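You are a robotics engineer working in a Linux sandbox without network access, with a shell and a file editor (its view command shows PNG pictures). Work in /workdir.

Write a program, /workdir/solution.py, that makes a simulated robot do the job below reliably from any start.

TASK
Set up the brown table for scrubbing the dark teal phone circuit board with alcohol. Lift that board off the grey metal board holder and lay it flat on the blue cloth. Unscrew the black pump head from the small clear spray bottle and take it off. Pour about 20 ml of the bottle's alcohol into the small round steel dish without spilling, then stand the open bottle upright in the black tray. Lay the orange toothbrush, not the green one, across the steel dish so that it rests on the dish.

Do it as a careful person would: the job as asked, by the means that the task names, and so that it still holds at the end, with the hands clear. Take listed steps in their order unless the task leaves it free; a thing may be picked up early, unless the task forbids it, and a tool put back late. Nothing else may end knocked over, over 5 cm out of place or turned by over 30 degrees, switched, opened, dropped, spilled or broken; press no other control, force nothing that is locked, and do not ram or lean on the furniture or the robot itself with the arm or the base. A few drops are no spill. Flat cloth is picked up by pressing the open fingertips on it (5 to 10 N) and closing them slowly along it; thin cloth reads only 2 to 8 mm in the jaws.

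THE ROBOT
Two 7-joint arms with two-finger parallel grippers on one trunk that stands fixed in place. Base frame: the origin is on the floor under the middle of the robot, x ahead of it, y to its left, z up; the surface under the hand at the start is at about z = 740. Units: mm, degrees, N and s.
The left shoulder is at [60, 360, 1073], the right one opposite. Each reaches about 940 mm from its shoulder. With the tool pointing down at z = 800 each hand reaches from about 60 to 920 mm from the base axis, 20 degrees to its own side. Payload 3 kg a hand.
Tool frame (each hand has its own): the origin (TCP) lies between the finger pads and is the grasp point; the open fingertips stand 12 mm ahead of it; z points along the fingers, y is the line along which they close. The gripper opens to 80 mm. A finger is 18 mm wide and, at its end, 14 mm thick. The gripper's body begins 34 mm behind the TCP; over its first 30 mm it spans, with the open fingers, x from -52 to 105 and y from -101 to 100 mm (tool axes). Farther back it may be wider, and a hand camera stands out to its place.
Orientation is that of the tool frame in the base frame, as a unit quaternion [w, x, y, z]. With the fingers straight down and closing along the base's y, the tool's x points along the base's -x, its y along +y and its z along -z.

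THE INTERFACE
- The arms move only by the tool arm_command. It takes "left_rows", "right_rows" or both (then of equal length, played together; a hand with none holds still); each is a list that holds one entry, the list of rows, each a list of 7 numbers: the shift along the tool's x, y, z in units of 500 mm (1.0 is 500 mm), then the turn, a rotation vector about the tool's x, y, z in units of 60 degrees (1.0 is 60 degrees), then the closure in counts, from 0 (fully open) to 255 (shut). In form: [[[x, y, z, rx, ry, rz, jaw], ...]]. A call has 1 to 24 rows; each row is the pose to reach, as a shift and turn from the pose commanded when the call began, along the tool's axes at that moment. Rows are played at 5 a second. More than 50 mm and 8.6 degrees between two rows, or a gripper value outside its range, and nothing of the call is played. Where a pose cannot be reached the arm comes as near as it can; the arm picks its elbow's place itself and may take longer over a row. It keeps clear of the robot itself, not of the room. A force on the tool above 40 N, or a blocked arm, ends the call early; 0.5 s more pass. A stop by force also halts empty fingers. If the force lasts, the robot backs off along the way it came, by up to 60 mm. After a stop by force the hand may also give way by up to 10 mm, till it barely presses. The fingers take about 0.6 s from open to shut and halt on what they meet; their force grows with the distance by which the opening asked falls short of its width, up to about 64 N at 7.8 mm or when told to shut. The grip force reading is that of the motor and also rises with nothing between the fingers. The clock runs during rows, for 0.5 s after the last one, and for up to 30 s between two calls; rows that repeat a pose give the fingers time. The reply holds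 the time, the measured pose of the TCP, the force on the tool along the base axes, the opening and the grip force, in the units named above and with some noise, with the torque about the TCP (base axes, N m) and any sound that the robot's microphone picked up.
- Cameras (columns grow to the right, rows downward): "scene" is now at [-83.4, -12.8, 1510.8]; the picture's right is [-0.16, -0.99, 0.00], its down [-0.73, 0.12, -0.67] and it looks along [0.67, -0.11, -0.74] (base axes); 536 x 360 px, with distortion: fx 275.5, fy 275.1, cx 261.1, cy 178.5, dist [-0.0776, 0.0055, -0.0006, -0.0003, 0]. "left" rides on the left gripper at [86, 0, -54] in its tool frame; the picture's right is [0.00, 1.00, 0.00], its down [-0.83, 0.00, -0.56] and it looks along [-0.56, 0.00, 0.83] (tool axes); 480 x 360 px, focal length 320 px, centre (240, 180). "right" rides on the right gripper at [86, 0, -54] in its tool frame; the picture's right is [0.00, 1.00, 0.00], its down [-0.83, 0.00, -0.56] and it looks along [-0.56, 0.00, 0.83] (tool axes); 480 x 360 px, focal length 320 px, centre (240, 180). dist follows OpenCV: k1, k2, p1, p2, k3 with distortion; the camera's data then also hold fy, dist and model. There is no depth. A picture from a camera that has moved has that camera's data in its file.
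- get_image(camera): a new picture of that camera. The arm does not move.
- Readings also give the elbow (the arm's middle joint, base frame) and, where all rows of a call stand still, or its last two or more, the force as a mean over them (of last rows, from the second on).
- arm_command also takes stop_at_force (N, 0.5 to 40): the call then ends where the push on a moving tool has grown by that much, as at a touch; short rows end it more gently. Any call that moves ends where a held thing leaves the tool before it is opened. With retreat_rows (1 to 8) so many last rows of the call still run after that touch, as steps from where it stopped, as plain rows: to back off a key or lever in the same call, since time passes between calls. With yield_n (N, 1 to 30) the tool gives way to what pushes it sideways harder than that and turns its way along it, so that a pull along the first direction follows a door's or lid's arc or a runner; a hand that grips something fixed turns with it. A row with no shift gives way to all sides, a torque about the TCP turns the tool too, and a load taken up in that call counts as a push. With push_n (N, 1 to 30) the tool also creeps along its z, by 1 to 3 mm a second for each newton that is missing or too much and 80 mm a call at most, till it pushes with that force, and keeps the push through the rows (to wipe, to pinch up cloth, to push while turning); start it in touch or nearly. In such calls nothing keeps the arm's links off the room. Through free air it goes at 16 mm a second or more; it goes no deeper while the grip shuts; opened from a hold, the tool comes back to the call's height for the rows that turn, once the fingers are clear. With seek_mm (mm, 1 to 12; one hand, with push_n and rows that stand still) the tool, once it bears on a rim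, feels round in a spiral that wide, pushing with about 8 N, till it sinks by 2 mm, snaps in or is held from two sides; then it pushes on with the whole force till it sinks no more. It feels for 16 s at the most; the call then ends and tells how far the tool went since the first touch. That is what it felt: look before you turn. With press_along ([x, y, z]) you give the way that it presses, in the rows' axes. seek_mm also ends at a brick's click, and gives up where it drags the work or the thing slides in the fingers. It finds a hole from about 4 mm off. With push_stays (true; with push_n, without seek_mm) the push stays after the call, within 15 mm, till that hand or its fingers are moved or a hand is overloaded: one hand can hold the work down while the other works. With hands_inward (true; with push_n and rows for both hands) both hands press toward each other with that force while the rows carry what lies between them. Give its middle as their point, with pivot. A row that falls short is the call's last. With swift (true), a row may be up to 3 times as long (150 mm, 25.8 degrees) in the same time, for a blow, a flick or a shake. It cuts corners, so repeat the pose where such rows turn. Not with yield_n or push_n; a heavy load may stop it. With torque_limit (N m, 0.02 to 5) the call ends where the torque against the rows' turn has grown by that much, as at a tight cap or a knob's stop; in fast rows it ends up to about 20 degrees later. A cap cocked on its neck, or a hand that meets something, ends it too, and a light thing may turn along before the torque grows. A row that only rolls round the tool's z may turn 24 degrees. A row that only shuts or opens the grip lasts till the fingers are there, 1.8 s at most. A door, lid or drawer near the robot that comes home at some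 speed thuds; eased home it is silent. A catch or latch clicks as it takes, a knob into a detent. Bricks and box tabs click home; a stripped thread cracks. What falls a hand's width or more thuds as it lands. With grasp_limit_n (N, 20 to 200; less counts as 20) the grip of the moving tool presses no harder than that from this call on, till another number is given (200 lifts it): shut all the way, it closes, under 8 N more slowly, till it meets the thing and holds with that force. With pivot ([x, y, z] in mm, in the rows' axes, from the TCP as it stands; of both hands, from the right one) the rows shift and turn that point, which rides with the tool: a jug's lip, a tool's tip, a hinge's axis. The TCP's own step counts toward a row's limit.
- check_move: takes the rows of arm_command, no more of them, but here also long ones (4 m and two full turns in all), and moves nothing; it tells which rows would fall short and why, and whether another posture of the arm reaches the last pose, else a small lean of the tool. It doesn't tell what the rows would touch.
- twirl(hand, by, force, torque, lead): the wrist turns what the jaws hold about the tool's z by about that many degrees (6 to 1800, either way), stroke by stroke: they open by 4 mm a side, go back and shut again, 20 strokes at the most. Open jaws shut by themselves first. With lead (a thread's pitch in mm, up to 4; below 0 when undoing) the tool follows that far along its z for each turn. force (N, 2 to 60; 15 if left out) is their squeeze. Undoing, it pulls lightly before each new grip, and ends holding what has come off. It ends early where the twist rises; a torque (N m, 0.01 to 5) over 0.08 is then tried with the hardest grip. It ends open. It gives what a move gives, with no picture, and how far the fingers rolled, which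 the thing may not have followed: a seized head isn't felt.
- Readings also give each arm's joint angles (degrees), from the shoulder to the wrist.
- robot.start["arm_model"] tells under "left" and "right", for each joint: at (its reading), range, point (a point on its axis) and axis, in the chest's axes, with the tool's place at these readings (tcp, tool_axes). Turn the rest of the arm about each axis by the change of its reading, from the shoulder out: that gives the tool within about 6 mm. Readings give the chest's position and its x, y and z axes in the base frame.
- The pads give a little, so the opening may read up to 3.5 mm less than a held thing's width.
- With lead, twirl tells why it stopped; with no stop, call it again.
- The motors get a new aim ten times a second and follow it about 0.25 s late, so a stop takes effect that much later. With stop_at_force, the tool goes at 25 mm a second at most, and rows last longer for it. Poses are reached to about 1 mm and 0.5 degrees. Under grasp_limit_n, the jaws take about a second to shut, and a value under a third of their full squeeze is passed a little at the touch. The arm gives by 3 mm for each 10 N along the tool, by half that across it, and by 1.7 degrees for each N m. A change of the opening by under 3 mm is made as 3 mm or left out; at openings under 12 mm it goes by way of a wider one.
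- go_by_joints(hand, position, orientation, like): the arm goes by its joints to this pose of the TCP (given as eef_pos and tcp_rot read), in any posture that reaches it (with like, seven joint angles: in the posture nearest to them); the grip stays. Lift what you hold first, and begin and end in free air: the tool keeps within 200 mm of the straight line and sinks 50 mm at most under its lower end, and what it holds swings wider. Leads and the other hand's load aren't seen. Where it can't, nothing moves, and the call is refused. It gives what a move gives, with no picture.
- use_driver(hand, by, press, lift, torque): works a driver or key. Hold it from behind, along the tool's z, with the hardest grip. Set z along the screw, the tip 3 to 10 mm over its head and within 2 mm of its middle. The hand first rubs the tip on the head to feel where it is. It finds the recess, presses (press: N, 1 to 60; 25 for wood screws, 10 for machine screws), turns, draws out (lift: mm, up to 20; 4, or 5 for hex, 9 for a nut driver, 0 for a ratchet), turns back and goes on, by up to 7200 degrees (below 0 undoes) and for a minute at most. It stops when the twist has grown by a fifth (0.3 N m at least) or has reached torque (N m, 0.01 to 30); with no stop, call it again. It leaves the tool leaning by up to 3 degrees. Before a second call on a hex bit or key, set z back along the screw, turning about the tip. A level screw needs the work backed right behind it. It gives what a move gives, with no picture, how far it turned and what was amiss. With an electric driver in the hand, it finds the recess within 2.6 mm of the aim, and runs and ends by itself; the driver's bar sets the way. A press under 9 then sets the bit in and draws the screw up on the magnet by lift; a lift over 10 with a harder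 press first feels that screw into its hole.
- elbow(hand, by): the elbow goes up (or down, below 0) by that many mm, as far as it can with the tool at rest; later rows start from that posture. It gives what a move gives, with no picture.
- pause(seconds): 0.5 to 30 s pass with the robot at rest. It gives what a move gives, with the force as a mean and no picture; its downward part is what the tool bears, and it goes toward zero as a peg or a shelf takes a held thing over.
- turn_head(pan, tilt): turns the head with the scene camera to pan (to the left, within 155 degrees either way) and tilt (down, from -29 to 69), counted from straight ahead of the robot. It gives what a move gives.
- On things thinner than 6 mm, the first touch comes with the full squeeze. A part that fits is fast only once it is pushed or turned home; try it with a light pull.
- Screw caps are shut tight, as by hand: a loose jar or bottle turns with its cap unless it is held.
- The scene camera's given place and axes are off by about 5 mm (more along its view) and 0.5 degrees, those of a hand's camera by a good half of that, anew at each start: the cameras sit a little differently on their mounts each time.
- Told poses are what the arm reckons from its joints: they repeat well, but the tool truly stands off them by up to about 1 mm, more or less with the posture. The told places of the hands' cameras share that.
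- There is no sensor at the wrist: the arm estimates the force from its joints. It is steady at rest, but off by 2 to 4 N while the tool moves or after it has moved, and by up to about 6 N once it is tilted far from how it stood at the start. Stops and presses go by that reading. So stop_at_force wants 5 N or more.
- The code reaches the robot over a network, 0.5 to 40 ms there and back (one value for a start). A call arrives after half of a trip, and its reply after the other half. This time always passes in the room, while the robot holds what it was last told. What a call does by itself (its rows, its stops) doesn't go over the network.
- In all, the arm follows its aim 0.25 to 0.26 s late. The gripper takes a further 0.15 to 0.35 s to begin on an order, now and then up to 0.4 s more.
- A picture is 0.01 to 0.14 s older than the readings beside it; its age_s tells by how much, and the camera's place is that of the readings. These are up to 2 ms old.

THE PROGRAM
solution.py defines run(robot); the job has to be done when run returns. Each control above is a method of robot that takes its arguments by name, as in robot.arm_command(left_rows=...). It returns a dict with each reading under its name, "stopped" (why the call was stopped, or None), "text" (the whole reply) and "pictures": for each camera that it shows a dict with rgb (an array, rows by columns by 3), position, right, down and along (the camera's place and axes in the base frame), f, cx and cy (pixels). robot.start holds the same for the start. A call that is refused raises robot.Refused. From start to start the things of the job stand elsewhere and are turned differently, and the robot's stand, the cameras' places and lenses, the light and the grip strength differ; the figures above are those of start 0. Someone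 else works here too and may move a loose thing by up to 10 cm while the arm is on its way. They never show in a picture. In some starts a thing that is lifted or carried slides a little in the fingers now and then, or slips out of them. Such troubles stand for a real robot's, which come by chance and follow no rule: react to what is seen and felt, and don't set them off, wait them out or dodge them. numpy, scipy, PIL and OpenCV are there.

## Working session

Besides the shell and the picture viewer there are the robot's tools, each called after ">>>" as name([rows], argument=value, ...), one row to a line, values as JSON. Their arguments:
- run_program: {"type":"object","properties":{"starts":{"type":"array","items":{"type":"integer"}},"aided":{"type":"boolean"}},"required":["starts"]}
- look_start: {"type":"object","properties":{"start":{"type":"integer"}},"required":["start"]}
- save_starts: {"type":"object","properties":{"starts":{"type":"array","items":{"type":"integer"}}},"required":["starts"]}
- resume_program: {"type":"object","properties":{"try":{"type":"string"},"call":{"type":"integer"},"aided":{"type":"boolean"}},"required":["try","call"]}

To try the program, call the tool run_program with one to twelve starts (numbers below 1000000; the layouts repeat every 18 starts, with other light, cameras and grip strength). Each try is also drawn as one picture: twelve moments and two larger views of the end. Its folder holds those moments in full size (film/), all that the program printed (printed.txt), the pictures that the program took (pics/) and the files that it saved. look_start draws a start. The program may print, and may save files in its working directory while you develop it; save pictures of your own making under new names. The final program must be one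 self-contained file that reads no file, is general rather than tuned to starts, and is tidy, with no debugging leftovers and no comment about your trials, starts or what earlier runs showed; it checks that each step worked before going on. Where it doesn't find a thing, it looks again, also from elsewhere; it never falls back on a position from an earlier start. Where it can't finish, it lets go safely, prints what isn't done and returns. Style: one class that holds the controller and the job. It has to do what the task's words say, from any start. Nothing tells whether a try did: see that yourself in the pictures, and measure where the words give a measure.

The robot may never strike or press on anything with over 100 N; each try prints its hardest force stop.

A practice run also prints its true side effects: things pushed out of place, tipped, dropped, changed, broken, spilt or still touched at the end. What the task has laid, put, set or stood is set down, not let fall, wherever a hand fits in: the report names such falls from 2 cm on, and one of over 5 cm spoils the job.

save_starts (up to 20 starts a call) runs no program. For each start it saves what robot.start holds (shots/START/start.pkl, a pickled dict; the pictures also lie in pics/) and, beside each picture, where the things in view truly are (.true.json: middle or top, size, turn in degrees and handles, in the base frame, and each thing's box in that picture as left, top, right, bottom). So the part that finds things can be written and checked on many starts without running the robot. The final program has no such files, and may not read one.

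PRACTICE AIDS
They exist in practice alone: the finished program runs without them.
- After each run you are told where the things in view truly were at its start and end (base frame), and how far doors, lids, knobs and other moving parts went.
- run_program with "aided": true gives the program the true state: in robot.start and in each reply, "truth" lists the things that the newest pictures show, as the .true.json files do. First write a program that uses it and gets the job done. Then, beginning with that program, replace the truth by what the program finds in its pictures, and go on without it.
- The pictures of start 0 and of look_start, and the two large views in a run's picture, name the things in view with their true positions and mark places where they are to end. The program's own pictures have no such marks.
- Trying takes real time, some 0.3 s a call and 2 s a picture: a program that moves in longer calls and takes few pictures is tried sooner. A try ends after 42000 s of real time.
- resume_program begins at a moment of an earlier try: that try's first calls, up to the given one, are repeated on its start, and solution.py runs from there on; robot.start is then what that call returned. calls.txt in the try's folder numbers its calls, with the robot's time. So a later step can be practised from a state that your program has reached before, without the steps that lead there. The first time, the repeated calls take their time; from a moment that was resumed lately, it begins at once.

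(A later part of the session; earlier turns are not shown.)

```bash
cd /workdir && wc -l dev/job.py && sed -n 1,330p dev/job.py
```

```text
962 dev/job.py
"""Set the table up for scrubbing a phone board with alcohol.

Lengths are in mm and angles in degrees. Poses are 4 x 4 matrices in the base frame. A thing's own frame lies at
the middle of its foot, with z up.
"""
from collections import namedtuple

import cv2
import numpy as np
from numpy.linalg import inv, norm
from scipy.ndimage import distance_transform_edt
from scipy.spatial.transform import Rotation


def shift(x=0.0, y=0.0, z=0.0):
    pose = np.eye(4)
    pose[:3, 3] = x, y, z
    return pose


def spin(x=0.0, y=0.0, z=0.0):
    """A turn given as a rotation vector."""
    pose = np.eye(4)
    pose[:3, :3] = cv2.Rodrigues(np.radians([x, y, z]))[0]
    return pose


def facing(bearing, tilt=0.0):
    """The tool pointing down, then raised by tilt toward the bearing. Its camera looks that way too."""
    return spin(z=bearing) @ spin(y=180 - tilt)


def turn_of(pose):
    return Rotation.from_matrix(pose[:3, :3]).as_rotvec(degrees=True)


def bearing_of(vector):
    return np.degrees(np.arctan2(vector[1], vector[0]))


def heading_of(tool):
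    """The bearing that a tool faces."""
    return bearing_of(np.cross(tool[:3, 1], UP))


def wrap(angle, middle=0.0):
    return (angle - middle + 180) % 360 - 180 + middle


def apply(pose, points):
    return np.asarray(points, float)[..., :3] @ pose[:3, :3].T + pose[:3, 3]


def grid(*axes):
    return np.stack(np.meshgrid(*axes, indexing="ij"), -1).reshape(-1, len(axes)).astype(float)


def edge(a, b, count, depth=9):
    """Marks along a straight edge. A mark is a point, the outward normal there and the thing's depth behind it."""
    a, b = np.array(a, float), np.array(b, float)
    normal = np.cross(b - a, UP) / norm(b - a)
    return [[*(a + (b - a) * (k + 0.5) / count), *normal, depth] for k in range(count)]


def box(length, width, height):
    corners = [(x * length / 2, y * width / 2, height) for x, y in ((1, 1), (-1, 1), (-1, -1), (1, -1), (1, 1))]
    return [mark for a, b in zip(corners, corners[1:]) for mark in edge(a, b, 10)]


def arc(radius, height, angles, depth=6):
    """Marks on a round thing that is seen along its x."""
    return [[radius * c, radius * s, height, c, s, 0, depth]
            for c, s in zip(np.cos(np.radians(angles)), np.sin(np.radians(angles)))]


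def flanks(radius, heights, depth):
    return [mark for height in heights for mark in arc(radius, height, (90, -90), depth)]


TABLE = 740.0
UP = np.array([0.0, 0.0, 1.0])
SIDE = {"left": 1, "right": -1}
WANTED_ML = 20.0
ML_PER_MM = 1.0
# The level that stays in the bottle when it is tipped this far from upright.
LEVEL_AND_TIP = (2, 9, 21.5, 36.2, 48), (110, 103.2, 96, 90, 84.5)

# The table is mapped in cells; what is not bare counts as clutter or, if it is large, as an appliance.
CELL = 4
MAP_X, MAP_Y = np.arange(200, 1100, CELL), np.arange(-680, 760, CELL)
CLUTTER_HEIGHT, APPLIANCE_HEIGHT = 26, 135

# Outlines by which the things are recognised.
BOARD = [mark for a, b, count, depth in (
    ((-23, 24), (-23, -17), 8, 2), ((-24, -18), (-46, -18), 4, 3), ((-58, -25), (-22, -25), 7, 3),
    ((-46, -18), (-47, -8), 2, 2), ((-47, -8), (-58, -8), 2, 2), ((-10, 10), (-10, 23), 3, 5),
    ((-12, 25), (-22, 25), 2, 7), ((-5, -16), (-10, -4), 3, 7), ((35, -4), (59, -1), 6, 4),
    ((34.5, 7), (34.5, -3), 3, 7), ((60, 6), (50, 6), 3, 3), ((-12, -4), (-20, -4), 3, 6))
    for mark in edge((*a, 0), (*b, 0), count, depth)]
BRUSH_HALF_WIDTH = (-89, -83, -70, -40, -12, 2, 20, 50, 66, 82, 89), (2, 5, 6.5, 7, 6, 7, 4.5, 3.2, 5.6, 5.8, 2)
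BRUSH = [[x, side * half, 9 + x / 30, 0, side, 0, 1.2 if -73 < x < -11 else half]
         for x in range(-84, 85, 8) for half in [np.interp(x, *BRUSH_HALF_WIDTH)] for side in (1, -1)]
BRUSH += [[x, y, z, way, 0, 0, 8]
          for x, z, way in ((-89, 6, -1), (-71, 11, 1), (-13, 13, -1), (89, 13, 1)) for y in (-2, -1, 0, 1, 2)]
LABEL = edge((-20, 6, 12), (-66, 6, 11), 8) + edge((-66, -6, 11), (-20, -6, 12), 8)
CAP = (flanks(12.3, (98, 102, 106, 109), 6) + flanks(6.6, (124, 127, 130), 3)
       + arc(6.6, 131, range(-60, 61, 24), 3) + arc(12.3, 95, range(110, 251, 20)))

# A trait: across its marks, at least `spread` to either side, a colour cue falls by about `contrast`.
# A look: the traits (outline first), the turn after which it repeats (0 if round), its heights, the least score.
Trait = namedtuple("Trait", "marks cue contrast spread")
Look = namedtuple("Look", "traits period heights least")
LOOKS = {
    "board": Look([Trait(BOARD, "teal", 0.25, 1.3)], 360, (25.5, 4), 0.5),
    "cloth": Look([Trait(box(186, 186, 4), "blue", 0.7, 5)], 90, (0,), 0.5),
    "bottle": Look([Trait(CAP, "black", 0.6, 1.3)], 0, (0,), 0.8),
    "open bottle": Look([Trait(flanks(19, range(3, 40, 3), 3), "warm", 0.1, 1.5)], 0, (4,), 0.78),
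    "dish": Look([Trait(arc(40, 19, range(0, 360, 8)), "grey", 0.14, 1.8),
                  Trait(arc(31, 8, range(0, 360, 20), 20), "pale", 0.3, 20)], 0, (0,), 0.6),
    "tray": Look([Trait(box(150, 190, 10), "black", 0.5, 3)], 180, (0,), 0.6),
    "brush": Look([Trait(BRUSH, "orange", 0.4, 1.3), Trait(LABEL, "pale", 0.4, 6)], 360, (0,), 0.6),
}

# The hands work on the bottle in the air between them; these grasps are given in the bottle's frame.
STATION = shift(560, -30, TABLE + 107) @ spin(z=-100)
BODY_GRASP = shift(z=38) @ facing(0, 90)
SHOULDER_GRASP = shift(z=76) @ facing(180, 25)
HEAD_GRASP = shift(z=103) @ facing(90)
COLLAR_GRASP = shift(z=108) @ facing(200, 90) @ spin(z=180)
STANDBY = {"left": shift(560, 300, 1000) @ facing(-90, 30), "right": shift(520, -260, 1030) @ facing(30)}

# Things that are carried: points that bound them, their width in the jaws, the squeeze, their pose when they rest
# on the table, and how far aside the right hand has to be to see past them.
Cargo = namedtuple("Cargo", "points width force rest aside")
CARGO = {
    "board": Cargo(grid((-59, 0, 59), (-25, 25), [0]), 49.5, 20, shift(z=4), 0),
    "bottle": Cargo(np.vstack([arc(19, z, range(0, 360, 30)) for z in (0, 40, 80, 104)]), 37, 40, shift(z=-2), 125),
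    "pump head": Cargo(grid((-12, 12), (-12, 12), range(10, 140, 25)), 24, 30,
                       shift(z=13.5) @ facing(0) @ inv(COLLAR_GRASP), 0),
    "brush": Cargo(grid(range(-90, 91, 30), (-7, 7), (2, 15)), 12.3, 25, shift(), 100),
}
Load = namedtuple("Load", "name grasp")

# The hand as spheres (x, y, z, radius) in the tool frame, and the point that its camera has in the middle.
HAND = np.array([[0, 28, 3, 9], [0, -28, 3, 9], [0, 33, -20, 12], [0, -33, -20, 12], [-35, 0, -55, 22],
                 [88, 0, -58, 25], [0, 0, -140, 58], [0, 0, -220, 65]]
                + [[0, y, -62, 30] for y in (-75, -38, 0, 38, 75)])
SIGHT = np.array([-58.0, 0.0, 222.0])


class Job:
    """Controller, sight and steps of the job. A RuntimeError stands for a trouble after which a step is retried."""

    def __init__(self, robot):
        self.robot = robot
        self.state = robot.start
        self.jaws = {hand: 0.0 for hand in SIDE}
        self.load = {hand: None for hand in SIDE}
        self.parked = {hand: False for hand in SIDE}
        self.mount = {hand: self.calibrate(hand) for hand in SIDE}
        self.known = {}
        self.overview = self.bare = self.top = self.tall = None
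        self.full_level = self.level = None

    # ---- The arms

    def pose(self, hand):
        w, x, y, z = self.state[hand + "_tcp_rot"]
        pose = shift(*self.state[hand + "_eef_pos"])
        pose[:3, :3] = Rotation.from_quat([x, y, z, w]).as_matrix()
        return pose

    def gap(self, hand):
        return self.state[hand + "_finger_gap"]

    @staticmethod
    def outward(hand, pose):
        """Bearing of a pose as seen from the shoulder."""
        return bearing_of(pose[:2, 3] - (60, 360 * SIDE[hand]))

    def coordinates(self, hand, pose, wrist=-45.0):
        """Position, lean and twist of a tool pose; the twist is wound so that the last joint is near `wrist`."""
        axis = np.cross(-UP, pose[:3, 2])
        lean = axis / max(norm(axis), 1e-9) * np.degrees(np.arctan2(norm(axis), -pose[2, 2]))
        twist = bearing_of(-(spin(*-lean) @ pose)[:2, 0])
        return np.r_[pose[:3, 3], lean, wrap(twist, self.outward(hand, pose) + SIDE[hand] * wrist)]

    @staticmethod
    def compose(coordinates):
        return shift(*coordinates[:3]) @ spin(*coordinates[3:6]) @ facing(coordinates[6])

    def chain(self, hand, joints):
        """The tool's pose at these joint angles, and how it moves with each of them."""
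        model = self.robot.start["arm_model"][hand]
        frame, points, axes = shift(*self.state["chest position"]), [], []
        for point, axis, angle in zip(np.array(model["point"]), np.array(model["axis"]), joints - model["at"]):
            points.append(apply(frame, point))
            axes.append(frame[:3, :3] @ axis)
            frame = frame @ shift(*point) @ spin(*axis * angle) @ shift(*-point)
        tool = shift(*model["tcp"])
        tool[:3, :3] = np.transpose(model["tool_axes"])
        tool = frame @ tool
        return tool, np.hstack([np.cross(axes, tool[:3, 3] - points) / 300, axes]).T

    def posture(self, hand, pose):
        """Elbow-up joint angles for a pose, and how far they stay from their limits (below 0: out of reach)."""
        low, high = np.transpose(self.robot.start["arm_model"][hand]["range"])
        goal, outward = self.coordinates(hand, pose), self.outward(hand, pose)
        joints = usual = np.array([-SIDE[hand] * outward, 25, 0, 115, 0, 40, SIDE[hand] * (goal[6] - outward)])
        for share in (0.5, 1.0):
            aim = self.compose(goal * [1, 1, 1, share, share, share, 1])
            for count in range(20):
                tool, jacobian = self.chain(hand, joints)
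                error = np.r_[(aim - tool)[:3, 3] / 300, np.radians(turn_of(aim @ inv(tool)))]
                solver = jacobian.T @ inv(jacobian @ jacobian.T + 1e-3 * np.eye(6))
                ease = 0.05 * np.radians(usual - joints) - 0.3 * ((2 * joints - low - high) / (high - low)) ** 11
                step = solver @ error + (count < 13) * (ease - solver @ jacobian @ ease)
                step *= 0.3 / max(np.abs(step).max(), 0.3)
                joints = np.clip(joints + np.degrees(step), low + 3, high - 3)
        margin = min((joints - low).min(), (high - joints + (0, 0, 0, 4, 0, 0, 0)).min(), joints[3] - 30)
        return joints, margin if norm(error) < 0.004 else -1.0

    def play(self, hand, poses, **options):
        """Take the tool through poses. True if a touch that was asked for ended the move."""
        self.parked[hand] = False
        for first in range(0, len(poses), 24):
            part = poses[first:first + 24]
            steps = inv(self.pose(hand)) @ np.array(part)
            rows = [np.r_[step[:3, 3] / 500, turn_of(step) / 60, self.jaws[hand]].tolist() for step in steps]
            self.state = self.robot.arm_command(**{hand + "_rows": [rows]}, **options)
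            stopped = self.state["stopped"]
            self.check_holds()
            if stopped and "stop_at_force" in options:
                return True
            miss = inv(part[-1]) @ self.pose(hand)
            if stopped or norm(miss[:3, 3]) > 8 or norm(turn_of(miss)) > 4:
                raise RuntimeError(f"the {hand} hand fell short: {stopped or 'out of reach'}")
        return False

    def move(self, hand, pose, step=30, turn=6, **options):
        """A straight move, by at most `step` and `turn` a row."""
        here = self.pose(hand)
        start = self.coordinates(hand, here, self.state[hand + "_joint angles"][6])
        way = self.coordinates(hand, pose) - start
        if norm(turn_of(inv(here) @ pose)) < 30:
            way[6] = wrap(way[6])
        count = int(max(norm(way[:3]) / step, (norm(way[3:6]) + abs(way[6])) / turn)) + 1
        return self.play(hand, [self.compose(start + way * (k + 1) / count) for k in range(count)], **options)

    def rise(self, hand, height):
        pose = self.pose(hand)
        if height > pose[2, 3] + 3:
            self.move(hand, shift(z=height - pose[2, 3]) @ pose, step=20)

    def swing(self, hand, pose):
        """A move by the joints, high over the table, that ends with the elbow up."""
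        x, y, z, w = Rotation.from_matrix(pose[:3, :3]).as_quat().tolist()
        self.state = self.robot.go_by_joints(hand=hand, position=pose[:3, 3].tolist(), orientation=[w, x, y, z],
                                             like=self.posture(hand, pose)[0].tolist())
        self.parked[hand] = False
        if self.state["stopped"]:
            raise RuntimeError(f"the {hand} arm was stopped: {self.state['stopped']}")

    def travel(self, hand, pose):
        """Go up, across and down to a pose."""
        if self.parked[hand]:
            self.swing(hand, shift(z=max(1000 - pose[2, 3], 0)) @ pose)
        else:
            self.rise(hand, pose[2, 3])
            over = shift(z=self.pose(hand)[2, 3] - pose[2, 3]) @ pose
            if not np.allclose(over, self.pose(hand), rtol=0, atol=[0.05, 0.05, 0.05, 5]):
                self.move(hand, over)
        self.move(hand, pose, step=20)

    def park(self, hand):
        """Take an empty hand out of the way of the other one and of the head camera."""
        if not self.parked[hand]:
            self.rise(hand, 1000)
            inside = 250 - SIDE[hand] * self.pose(hand)[1, 3]
            if inside > 0 and any(self.load.values()):
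                self.move(hand, shift(y=SIDE[hand] * inside) @ self.pose(hand))
            self.swing(hand, shift(390, 490 * SIDE[hand], 1100) @ facing(0))
            self.parked[hand] = True

    def lower(self, hand, pose):
        """Go down gently to a pose or a touch; a lone stop may be noise. Gives the height that is left."""
        left = np.inf
        for force in (5, 8, 12):
            touched = self.move(hand, pose, step=2.5, stop_at_force=force)
            before, left = left, self.pose(hand)[2, 3] - pose[2, 3]
            if not touched or left < 3 or before - left < 2:
                break
        return left

    def wait(self, seconds):
        self.state = self.robot.pause(seconds=seconds)

    def set_jaws(self, hand, opening, **options):
        self.jaws[hand] = 255 * (1 - min(opening, 80) / 80)
        self.state = self.robot.arm_command(**{hand + "_rows": [[[0.0] * 6 + [self.jaws[hand]]] * 3]}, **options)

    def release(self, hand, opening):
        self.load[hand] = None
        self.set_jaws(hand, opening)

    def grip(self, hand, name, grasp, width=None, force=None):
        """Shut the jaws on a thing, and open them again if what they meet is not as wide as it."""
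        opening = self.gap(hand)
        self.set_jaws(hand, 0, grasp_limit_n=force or CARGO[name].force)
        if abs(self.gap(hand) - (width or CARGO[name].width)) > 3.5:
            self.release(hand, opening)
            raise RuntimeError(f"the {hand} hand missed the {name}")
        self.load[hand] = Load(name, grasp)

    def check_holds(self):
        """Jaws that have lost their squeeze get time to close: on a narrower part, or on nothing."""
        for hand, load in self.load.items():
            for _ in range(6):
                if load and self.state[hand + "_gripper_force"] < 5:
                    self.wait(1)
            if load and self.gap(hand) < 4:
                self.load[hand] = None
                raise RuntimeError(f"the {load.name} slipped out of the {hand} hand")

    # ---- Pictures

    @staticmethod
    def project(picture, points):
        ray = np.asarray(points, np.float32) - np.float32(picture["position"])
        depth = np.maximum(ray @ np.float32(picture["along"]), 1)
```

```bash
cd /workdir && sed -n 330,700p dev/job.py
```

```text
        depth = np.maximum(ray @ np.float32(picture["along"]), 1)
        x, y = ray @ np.float32(picture["right"]) / depth, ray @ np.float32(picture["down"]) / depth
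        if "dist" in picture:
            k1, k2, p1, p2, k3 = np.float32(picture["dist"])
            r = np.minimum(x * x + y * y, 3)
            gain = 1 + r * (k1 + r * (k2 + r * k3))
            x, y = (x * gain + 2 * p1 * x * y + p2 * (r + 2 * x * x), y * gain + p1 * (r + 2 * y * y) + 2 * p2 * x * y)
        return (np.float32(picture["cx"] + picture["f"] * x - 0.5),
                np.float32(picture["cy"] + picture.get("fy", picture["f"]) * y - 0.5))

    def sample(self, picture, image, points):
        """Values of an image at a two-dimensional array of points in space; NaN where they are out of view."""
        return cv2.remap(image, *self.project(picture, points), cv2.INTER_LINEAR, borderValue=[np.nan] * 3)

    def calibrate(self, hand):
        """How far a hand's camera sits off its told place (tool axes), from the edges of the open fingers."""
        picture, tool = self.state["pictures"][hand], self.pose(hand)
        image = cv2.GaussianBlur(np.sqrt(np.float32(picture["rgb"]).mean(2)), (0, 0), 1.5)
        edges = np.array([[7.7, 2.5, 10, 7.7, 7, 10, 0, 0, 0.5], [7.7, 9.9, -5, 7.7, 9.9, 8, 0, 0.5, 0],
                          [4.7, 7.2, -6.85, -5.3, 7.2, -6.85, 0, 0.5, 0]])
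        points = np.vstack(np.linspace(edges[:, :3], edges[:, 3:6], 6)) + (0, self.gap(hand) / 2, 0)
        normals = np.tile(edges[:, 6:], (6, 1))
        points, normals = (np.vstack([half, half * (1, -1, 1)]) for half in (points, normals))
        offset = np.zeros(3)
        for size, count in ((1, 10), (0.5, 2), (0.25, 2), (0.125, 2)):
            trials = offset + size * grid(*[np.arange(-count, count + 1)] * 3)
            outer, inner = (self.sample(picture, image, apply(tool, points + way * normals - trials[:, None]))
                            for way in (1, -1))
            offset = trials[np.nan_to_num(np.clip(outer - inner, -1, 3)).mean(1).argmax()]
        return offset

    def look(self, camera):
        """A new picture; from a hand, with its camera's true place and a mask of the fingers and their load."""
        picture = dict(self.robot.get_image(camera=camera)["pictures"][camera])
        picture["hidden"] = np.zeros(picture["rgb"].shape[:2], np.uint8)
        if camera in SIDE:
            tool, load = self.pose(camera), self.load[camera]
            picture["position"] = picture["position"] + tool[:3, :3] @ self.mount[camera]
            finger = grid((-10, 10), (0, 13), (13, -20)) + (0, self.gap(camera) / 2, 0)
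            finger[3::4, 1] += 12
            shapes = [apply(tool, finger * (1, side, 1)) for side in (1, -1)]
            if load:
                shapes.append(apply(tool @ inv(load.grasp), CARGO[load.name].points))
            for points in shapes:
                hull = cv2.convexHull(np.int32(np.clip(np.transpose(self.project(picture, points)), -5000, 5000)))
                cv2.fillConvexPoly(picture["hidden"], hull, 1)
                cv2.polylines(picture["hidden"], [hull], True, 1, 10)
        return picture

    @staticmethod
    def cue(picture, colour):
        """An image that is high where the colour shows, whatever the light."""
        if colour not in picture:
            r, g, b = cv2.split(np.log(cv2.GaussianBlur(np.float32(picture["rgb"]), (0, 0), 0.7) + 10))
            image = {"teal": np.minimum(g - r, g - b + 0.3), "blue": b - np.maximum(r, g),
                     "black": -g - 0.7 * np.abs(b - r), "grey": np.minimum(b - r, 0.1) + g - r,
                     "orange": np.minimum(r - b, 1.8 * (g - b)), "pale": np.minimum(r, b),
                     "warm": r - b, "dark": -g, "wet": b - r - g}[colour]
            picture[colour] = np.where(picture["hidden"] > 0, np.float32("nan"), image)
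        return picture[colour]

    def match(self, picture, trait, places, spread=0.0, turned=False, in_view=0.75):
        """For each place (x, y, z, yaw), how well a trait shows there, from 0 to 1.

        Unless it is turned by the yaw, it faces the camera. It scores less if under `in_view` of it can be seen.
        """
        image, marks, spread = self.cue(picture, trait.cue), np.array(trait.marks), max(spread, trait.spread)
        point, normal = marks[:, :3], marks[:, 3:6]
        x, y, z = np.float32(np.vstack([point - normal * np.minimum(marks[:, 6:], spread), point + normal * spread])).T
        scores = []
        for part in np.array_split(np.float32(places), len(places) // 8000 + 1):
            yaw = part[:, 3:] if turned else bearing_of((part[:, :3] - picture["position"]).T)[:, None]
            c, s = np.float32(np.cos(np.radians(yaw))), np.float32(np.sin(np.radians(yaw)))
            points = np.stack([c * x - s * y, s * x + c * y, z + 0 * c], -1) + part[:, None, :3]
            inner, outer = np.split(self.sample(picture, image, points), 2, axis=1)
            step = np.tanh(1.5 * np.maximum((inner - outer) / trait.contrast, -0.2))
            scores.append(np.nansum(step, 1) / np.maximum(np.isfinite(step).sum(1), in_view * len(marks)))
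        return np.concatenate(scores).clip(0)

    def candidates(self, name, picture, places, in_view):
        """The few best fits (score, pose) of a thing that begin at some of these places, the best one first."""
        look = LOOKS[name]

        def score(trials, spread):
            shares = [self.match(picture, trait, trials, spread, look.period > 0, in_view) for trait in look.traits]
            return np.prod(shares, axis=0) ** (1 / len(shares))

        scores, fits = score(places, 1.3 * CELL), []
        while len(fits) < 5 and scores.max() > 0:
            best = places[scores.argmax()]
            scores[(norm(places[:, :3] - best[:3], axis=1) < 14) & (np.abs(wrap(places[:, 3] - best[3])) < 40)] = 0
            pixel = norm(best[:3] - picture["position"]) / picture["f"]
            for size in (1.6, 0.8, 0.4):
                steps = size * np.arange(-3, 4)
                trials = best + grid(steps, steps, [0], steps if look.period else [0])
                values = score(trials, max(2.6 * size, 1.7 * pixel))
                best = trials[values.argmax()]
            fits.append((values.max(), shift(*best[:3]) @ spin(z=best[3])))
        return sorted(fits, key=lambda fit: -fit[0])

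    def search(self, name, picture, cells):
        """Fits of a thing anywhere on these map cells, at any turn and each height at which it may lie."""
        look, outline = LOOKS[name], LOOKS[name].traits[0]
        if outline.spread >= 3:
            cells = cells & (MAP_X % (2 * CELL) == 0)[:, None] & (MAP_Y % (2 * CELL) == 0)
        places = []
        for height in look.heights:
            points = grid(MAP_X, MAP_Y, [TABLE + height]).reshape(*cells.shape, 3)
            likely = cells
            if look.period == 360:
                image = self.cue(picture, outline.cue)
                lit = self.sample(picture, image, points + 4 * UP) > np.nanmedian(image) + 0.5 * outline.contrast
                likely = cells & (cv2.dilate(np.uint8(lit), np.ones((9, 9))) > 0)
            places += [np.insert(points[likely], 3, yaw, axis=1) for yaw in range(0, max(look.period, 1), 6)]
        places = np.vstack(places)
        return self.candidates(name, picture, places, 0.65) if len(places) else []

    @staticmethod
    def cells_near(pose, radius):
        return np.hypot(MAP_X[:, None] - pose[0, 3], MAP_Y - pose[1, 3]) < radius

    @staticmethod
    def accept(name, fits):
        return fits[0][1] if fits and fits[0][0] > LOOKS[name].least else None

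    def confirm(self, name, picture, pose, reach=4):
        """The exact pose of a thing that should show close to this one, or None."""
        steps = np.arange(-reach, reach + 1, 2)
        turns = np.arange(-reach, reach + 1, 4) if LOOKS[name].period else [0]
        places = np.r_[pose[:3, 3], bearing_of(pose[:2, 0])] + grid(steps, steps, [0], turns)
        return self.accept(name, self.candidates(name, picture, places, 0.35))

    # ---- The table

    def survey(self):
        """Clear the head camera's view, and map where the table is bare, cluttered or built up."""
        for hand in SIDE:
            self.park(hand)
        if self.overview is None:
            self.state = self.robot.turn_head(pan=-3, tilt=50)
        self.overview = self.look("scene")
        points = grid(MAP_X, MAP_Y, [TABLE]).reshape(len(MAP_X), -1, 3)
        colours = self.sample(self.overview, np.float32(self.overview["rgb"]), points)
        r, g, b = cv2.split(np.log(cv2.GaussianBlur(colours, (0, 0), 0.8) + 10))
        middle = self.cells_near(shift(650), 280)
        brown = np.all([np.abs(value - np.nanmedian(value[middle])) < limit
                        for value, limit in ((r - b, 0.16), (r - g, 0.09), (g, 0.45))], axis=0)
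        labels = cv2.connectedComponents(np.uint8(self.opened(brown, 8)))[1]
        self.bare = labels == np.bincount(labels[middle & (labels > 0)], minlength=1).argmax()
        self.top = np.maximum.accumulate(~self.opened(~self.bare, 55), axis=0)
        built = self.top & ~self.bare
        for name in ("cloth", "tray"):
            for _, pose in self.search(name, self.overview, built)[:1]:
                built &= ~self.footprint(apply(pose, LOOKS[name].traits[0].marks), 15)
        self.tall = built & (distance_transform_edt(~self.opened(built, 68), CELL) < 30)
        self.top &= ~self.tall

    @staticmethod
    def opened(cells, radius):
        """The part of a region into which a disc of this radius fits."""
        core = distance_transform_edt(cells, CELL) > radius
        return distance_transform_edt(~core, CELL) <= radius if core.any() else core

    @staticmethod
    def footprint(points, margin):
        cells = np.zeros((len(MAP_X), len(MAP_Y)), np.uint8)
        hull = cv2.convexHull(np.int32((points[:, 1::-1] - (MAP_Y[0], MAP_X[0])) / CELL + 0.5))
        cv2.fillConvexPoly(cells, hull, 1)
        cv2.polylines(cells, [hull], True, 1, max(1, 2 * margin // CELL))
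        return cells > 0

    def spheres(self, hand):
        """The shape of a hand and its load, in the tool frame."""
        load = self.load[hand]
        points = apply(inv(load.grasp), CARGO[load.name].points) if load else np.empty((0, 3))
        return np.vstack([HAND, np.insert(points, 3, 0, axis=1)])

    def above(self, hand, pose):
        """A pose, raised if need be till hand and load would pass over an appliance."""
        spheres = self.spheres(hand)
        lowest = (apply(pose, spheres)[:, 2] - spheres[:, 3]).min()
        return shift(z=max(TABLE + APPLIANCE_HEIGHT + 20 - lowest, 0)) @ pose

    def choose(self, hand, options, target=None):
        """Of options (cost, tool poses), a cheap one that is well in reach and leaves room round hand and load.

        The target, a name and pose, is what the hand goes to, and so no obstacle.
        """
        clutter = ~self.bare
        if target:
            clutter &= ~self.footprint(apply(target[1], LOOKS[target[0]].traits[0].marks), 22)
        relief = [(TABLE + height, distance_transform_edt(~cells, CELL))
                  for height, cells in ((CLUTTER_HEIGHT, clutter), (APPLIANCE_HEIGHT, self.tall)) if cells.any()]
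        spheres = self.spheres(hand)

        def room(pose):
            x, y, z = apply(pose, spheres).T
            cell = tuple(np.clip(np.searchsorted(axis, at), 0, len(axis) - 1) for axis, at in ((MAP_X, x), (MAP_Y, y)))
            return min((np.hypot(away[cell], np.maximum(z - top, 0)) - spheres[:, 3]).clip(None, 45).min()
                       for top, away in relief)

        def cost(option):
            least = min(map(room, option[1]))
            return option[0] - least - 5 * min(least, 0)

        for _, poses in sorted(options, key=cost):
            if all(self.posture(hand, pose)[1] > 8 for pose in poses):
                return poses
        return None

    def aim(self, hand, pose):
        """Turn a hand's camera on a place; a loaded hand keeps its tilt. False if that is out of reach."""
        tool, load = self.pose(hand), self.load[hand]
        tilts = [bearing_of(-tool[2, [2, 0]])] if load else (0, 15, 30)
        aside = CARGO[load.name].aside if load and hand == "right" else 0
        views = []
        for turn, tilt, side in grid(range(-180, 180, 30), tilts, (aside, -aside)):
            view = shift(*pose[:3, 3]) @ facing(heading_of(tool) + turn, tilt) @ shift(*-SIGHT) @ shift(y=side)
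            views.append((abs(turn) / 2 + 3 * tilt, [self.above(hand, view), shift(z=-20) @ view]))
        chosen = self.choose(hand, views)
        if chosen:
            self.travel(hand, chosen[0])
        return bool(chosen)

    def guesses(self, name):
        """Where to look for a thing: where it was, where the head camera suggests, and then all over the table."""
        if name in self.known:
            yield self.known[name]
        cells = self.top & ~self.opened(self.bare, 24) if LOOKS[name].period else self.top
        yield from (pose for _, pose in self.search(name, self.overview, cells)[:3])
        yield from (shift(x, y, TABLE) for x in (450, 640, 830) for y in (-440, -220, 0, 220, 400))

    def locate(self, hand, name):
        """Find a thing with a hand's camera; it has to show in the middle of the view."""
        for guess in self.guesses(name):
            for _ in range(2):
                if not self.aim(hand, guess):
                    break
                seen = self.accept(name, self.search(name, self.look(hand), self.cells_near(guess, 150)))
                if seen is None:
                    break
                if norm((seen - guess)[:2, 3]) < 30:
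                    self.known[name] = seen
                    return seen
                guess = seen
        raise RuntimeError(f"the {name} was not found")

    def approach(self, hand, name, options, heights):
        """Come down over a thing in stages, looking at each, and begin anew if it has been moved.

        The options (cost, tool pose) are given in the thing's frame. Gives the chosen tool pose in the base frame.
        """
        for _ in range(4):
            pose = self.locate(hand, name)
            goals = [(cost + norm(turn_of(inv(self.pose(hand)) @ pose @ goal)) / 30,
                      [shift(z=height) @ pose @ goal for height in (0, *heights[:1])]) for cost, goal in options]
            chosen = self.choose(hand, goals, (name, pose))
            if not chosen:
                raise RuntimeError(f"the {name} is out of reach")
            goal = inv(pose) @ chosen[0]
            for height in heights:
                self.travel(hand, shift(z=height) @ pose @ goal)
                pose = self.confirm(name, self.look(hand), pose)
                if pose is None:
                    break
                self.known[name] = pose
            else:
                self.travel(hand, shift(z=30 if self.load[hand] else 14) @ pose @ goal)
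                return pose @ goal
        raise RuntimeError(f"the {name} is not where it was seen")

    def pick(self, hand, name, grasps, opening, heights, width=None):
        self.set_jaws(hand, opening)
        pose = self.approach(hand, name, grasps, heights)
        if self.lower(hand, pose) > 7:
            raise RuntimeError(f"something is in the way at the {name}")
        self.grip(hand, name, inv(self.known[name]) @ self.pose(hand), width)
        self.move(hand, shift(z=25) @ self.pose(hand), step=6)

    def set_down(self, hand, pose):
        """Lower the load till it rests, let go and draw back. Gives the pose in which it was left."""
        load = self.load[hand]
        if self.lower(hand, pose) > 20:
            raise RuntimeError(f"something is in the way under the {load.name}")
        left = self.pose(hand) @ inv(load.grasp)
        self.release(hand, self.gap(hand) + 16)
        self.move(hand, self.pose(hand) @ shift(z=-60), step=12)
        self.bare &= ~self.footprint(apply(left, CARGO[load.name].points), 8)
        return left

    def put_aside(self, hand):
        """Set a hand's load down on a free part of the table."""
        load = self.load[hand]
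        rest = CARGO[load.name].rest @ load.grasp
        rest = spin(z=-heading_of(rest)) @ rest
        spots = [(np.hypot(x - 580, y - 170) / 40 + abs(turn) / 30,
                  [shift(x, SIDE[hand] * y, TABLE) @ spin(z=-SIDE[hand] * turn) @ rest])
                 for x, y, turn in grid(range(440, 740, 20), range(40, 420, 20), range(-30, 91, 30))]
        spot = self.choose(hand, spots)
        if not spot:
            raise RuntimeError(f"there is no free place for the {load.name}")
        self.travel(hand, self.above(hand, spot[0]))
        self.travel(hand, shift(z=30) @ spot[0])
        self.set_down(hand, spot[0])

    # ---- The bottle between the hands

    def read_level(self, expected, highest):
        """Bring the right hand's bottle to the station and measure how high the alcohol stands in it."""
        self.travel("right", STATION @ self.load["right"].grasp)
        if self.parked["left"]:
            self.travel("left", STANDBY["left"])
        levels = []
        for offset in (0, -6, 4, -10, -3):
            self.move("left", STATION @ shift(-150, 0, np.clip(expected, 24, 48) + offset + 51) @ facing(0, 62))
            self.wait(1)
            picture = self.look("left")
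            foot = self.find_foot(picture)
            level = None if foot is None else self.find_surface(picture, foot, highest)
            if level is None:
                continue
            for other in levels:
                if abs(level - other) < 1.6:
                    self.load["right"] = Load("bottle", inv(foot) @ self.pose("right"))
                    return (level + other) / 2
            levels.append(level)
            expected = level
        raise RuntimeError("the alcohol's level can't be read")

    def profile(self, picture, colour, pose, heights):
        """A cue's median across the bottle at each height."""
        points = apply(pose, grid([0], np.arange(-13, 13.1, 0.5), heights)).reshape(-1, len(heights), 3)
        return np.nan_to_num(np.median(self.sample(picture, self.cue(picture, colour), points), axis=0))

    def thin_lines(self, picture, pose, heights, way):
        """How strongly a thin dark (way 1) or bright (way -1) line runs across the bottle at each height."""
        line, above, below = (way * self.profile(picture, "dark", pose, heights + z) for z in (0, 1.9, -1.9))
        return (line - np.maximum(above, below)).clip(0)

    def find_foot(self, picture):
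        """The pose of the bottle that hangs at the station, by its dark flanks and the bright band of its bottom."""
        steps = np.arange(-20, 20, 0.25)
        places = np.insert(apply(STATION, grid([0], steps, [0])), 3, 0, axis=1)
        scores = self.match(picture, Trait(flanks(19, range(10, 56, 3), 1), "dark", 0.15, 1.2), places)
        if scores.max() < 0.4:
            return None
        axis = STATION @ shift(y=steps[scores.argmax()])
        steps -= 10
        band = self.thin_lines(picture, axis, steps + 1.5, -1)
        lowest = steps[np.argmax(band > 0.5 * band.max())]
        return axis @ shift(z=steps[(band * (steps < lowest + 2)).argmax()]) if band.max() > 0.03 else axis

    def find_surface(self, picture, foot, highest):
        """The height under which the bottle looks darker and bluer; a dark line, at times faint, marks it."""
        heights = np.arange(7, highest, 0.25)
        below, above = (np.mean([self.profile(picture, "wet", foot, heights + way * z) for z in (1, 2, 3, 4)], axis=0)
                        for way in (-1, 1))
        scores = 0.1 * np.tanh((below - above) / 0.1) + 2 * self.thin_lines(picture, foot, heights, 1)
        return heights[scores.argmax()] if scores.max() > 0.05 else None

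    def pass_left(self):
        self.move("right", STATION @ self.load["right"].grasp, step=5)
        self.set_jaws("left", 64)
        self.move("left", STATION @ BODY_GRASP @ shift(z=-130))
        self.move("left", STATION @ BODY_GRASP, step=15)
        self.grip("left", "bottle", BODY_GRASP, force=60)
        self.release("right", 54)

    def pass_right(self):
        self.hold_upright()
        grasp = shift(z=max(self.load["left"].grasp[2, 3] - 49, 0)) @ SHOULDER_GRASP
```

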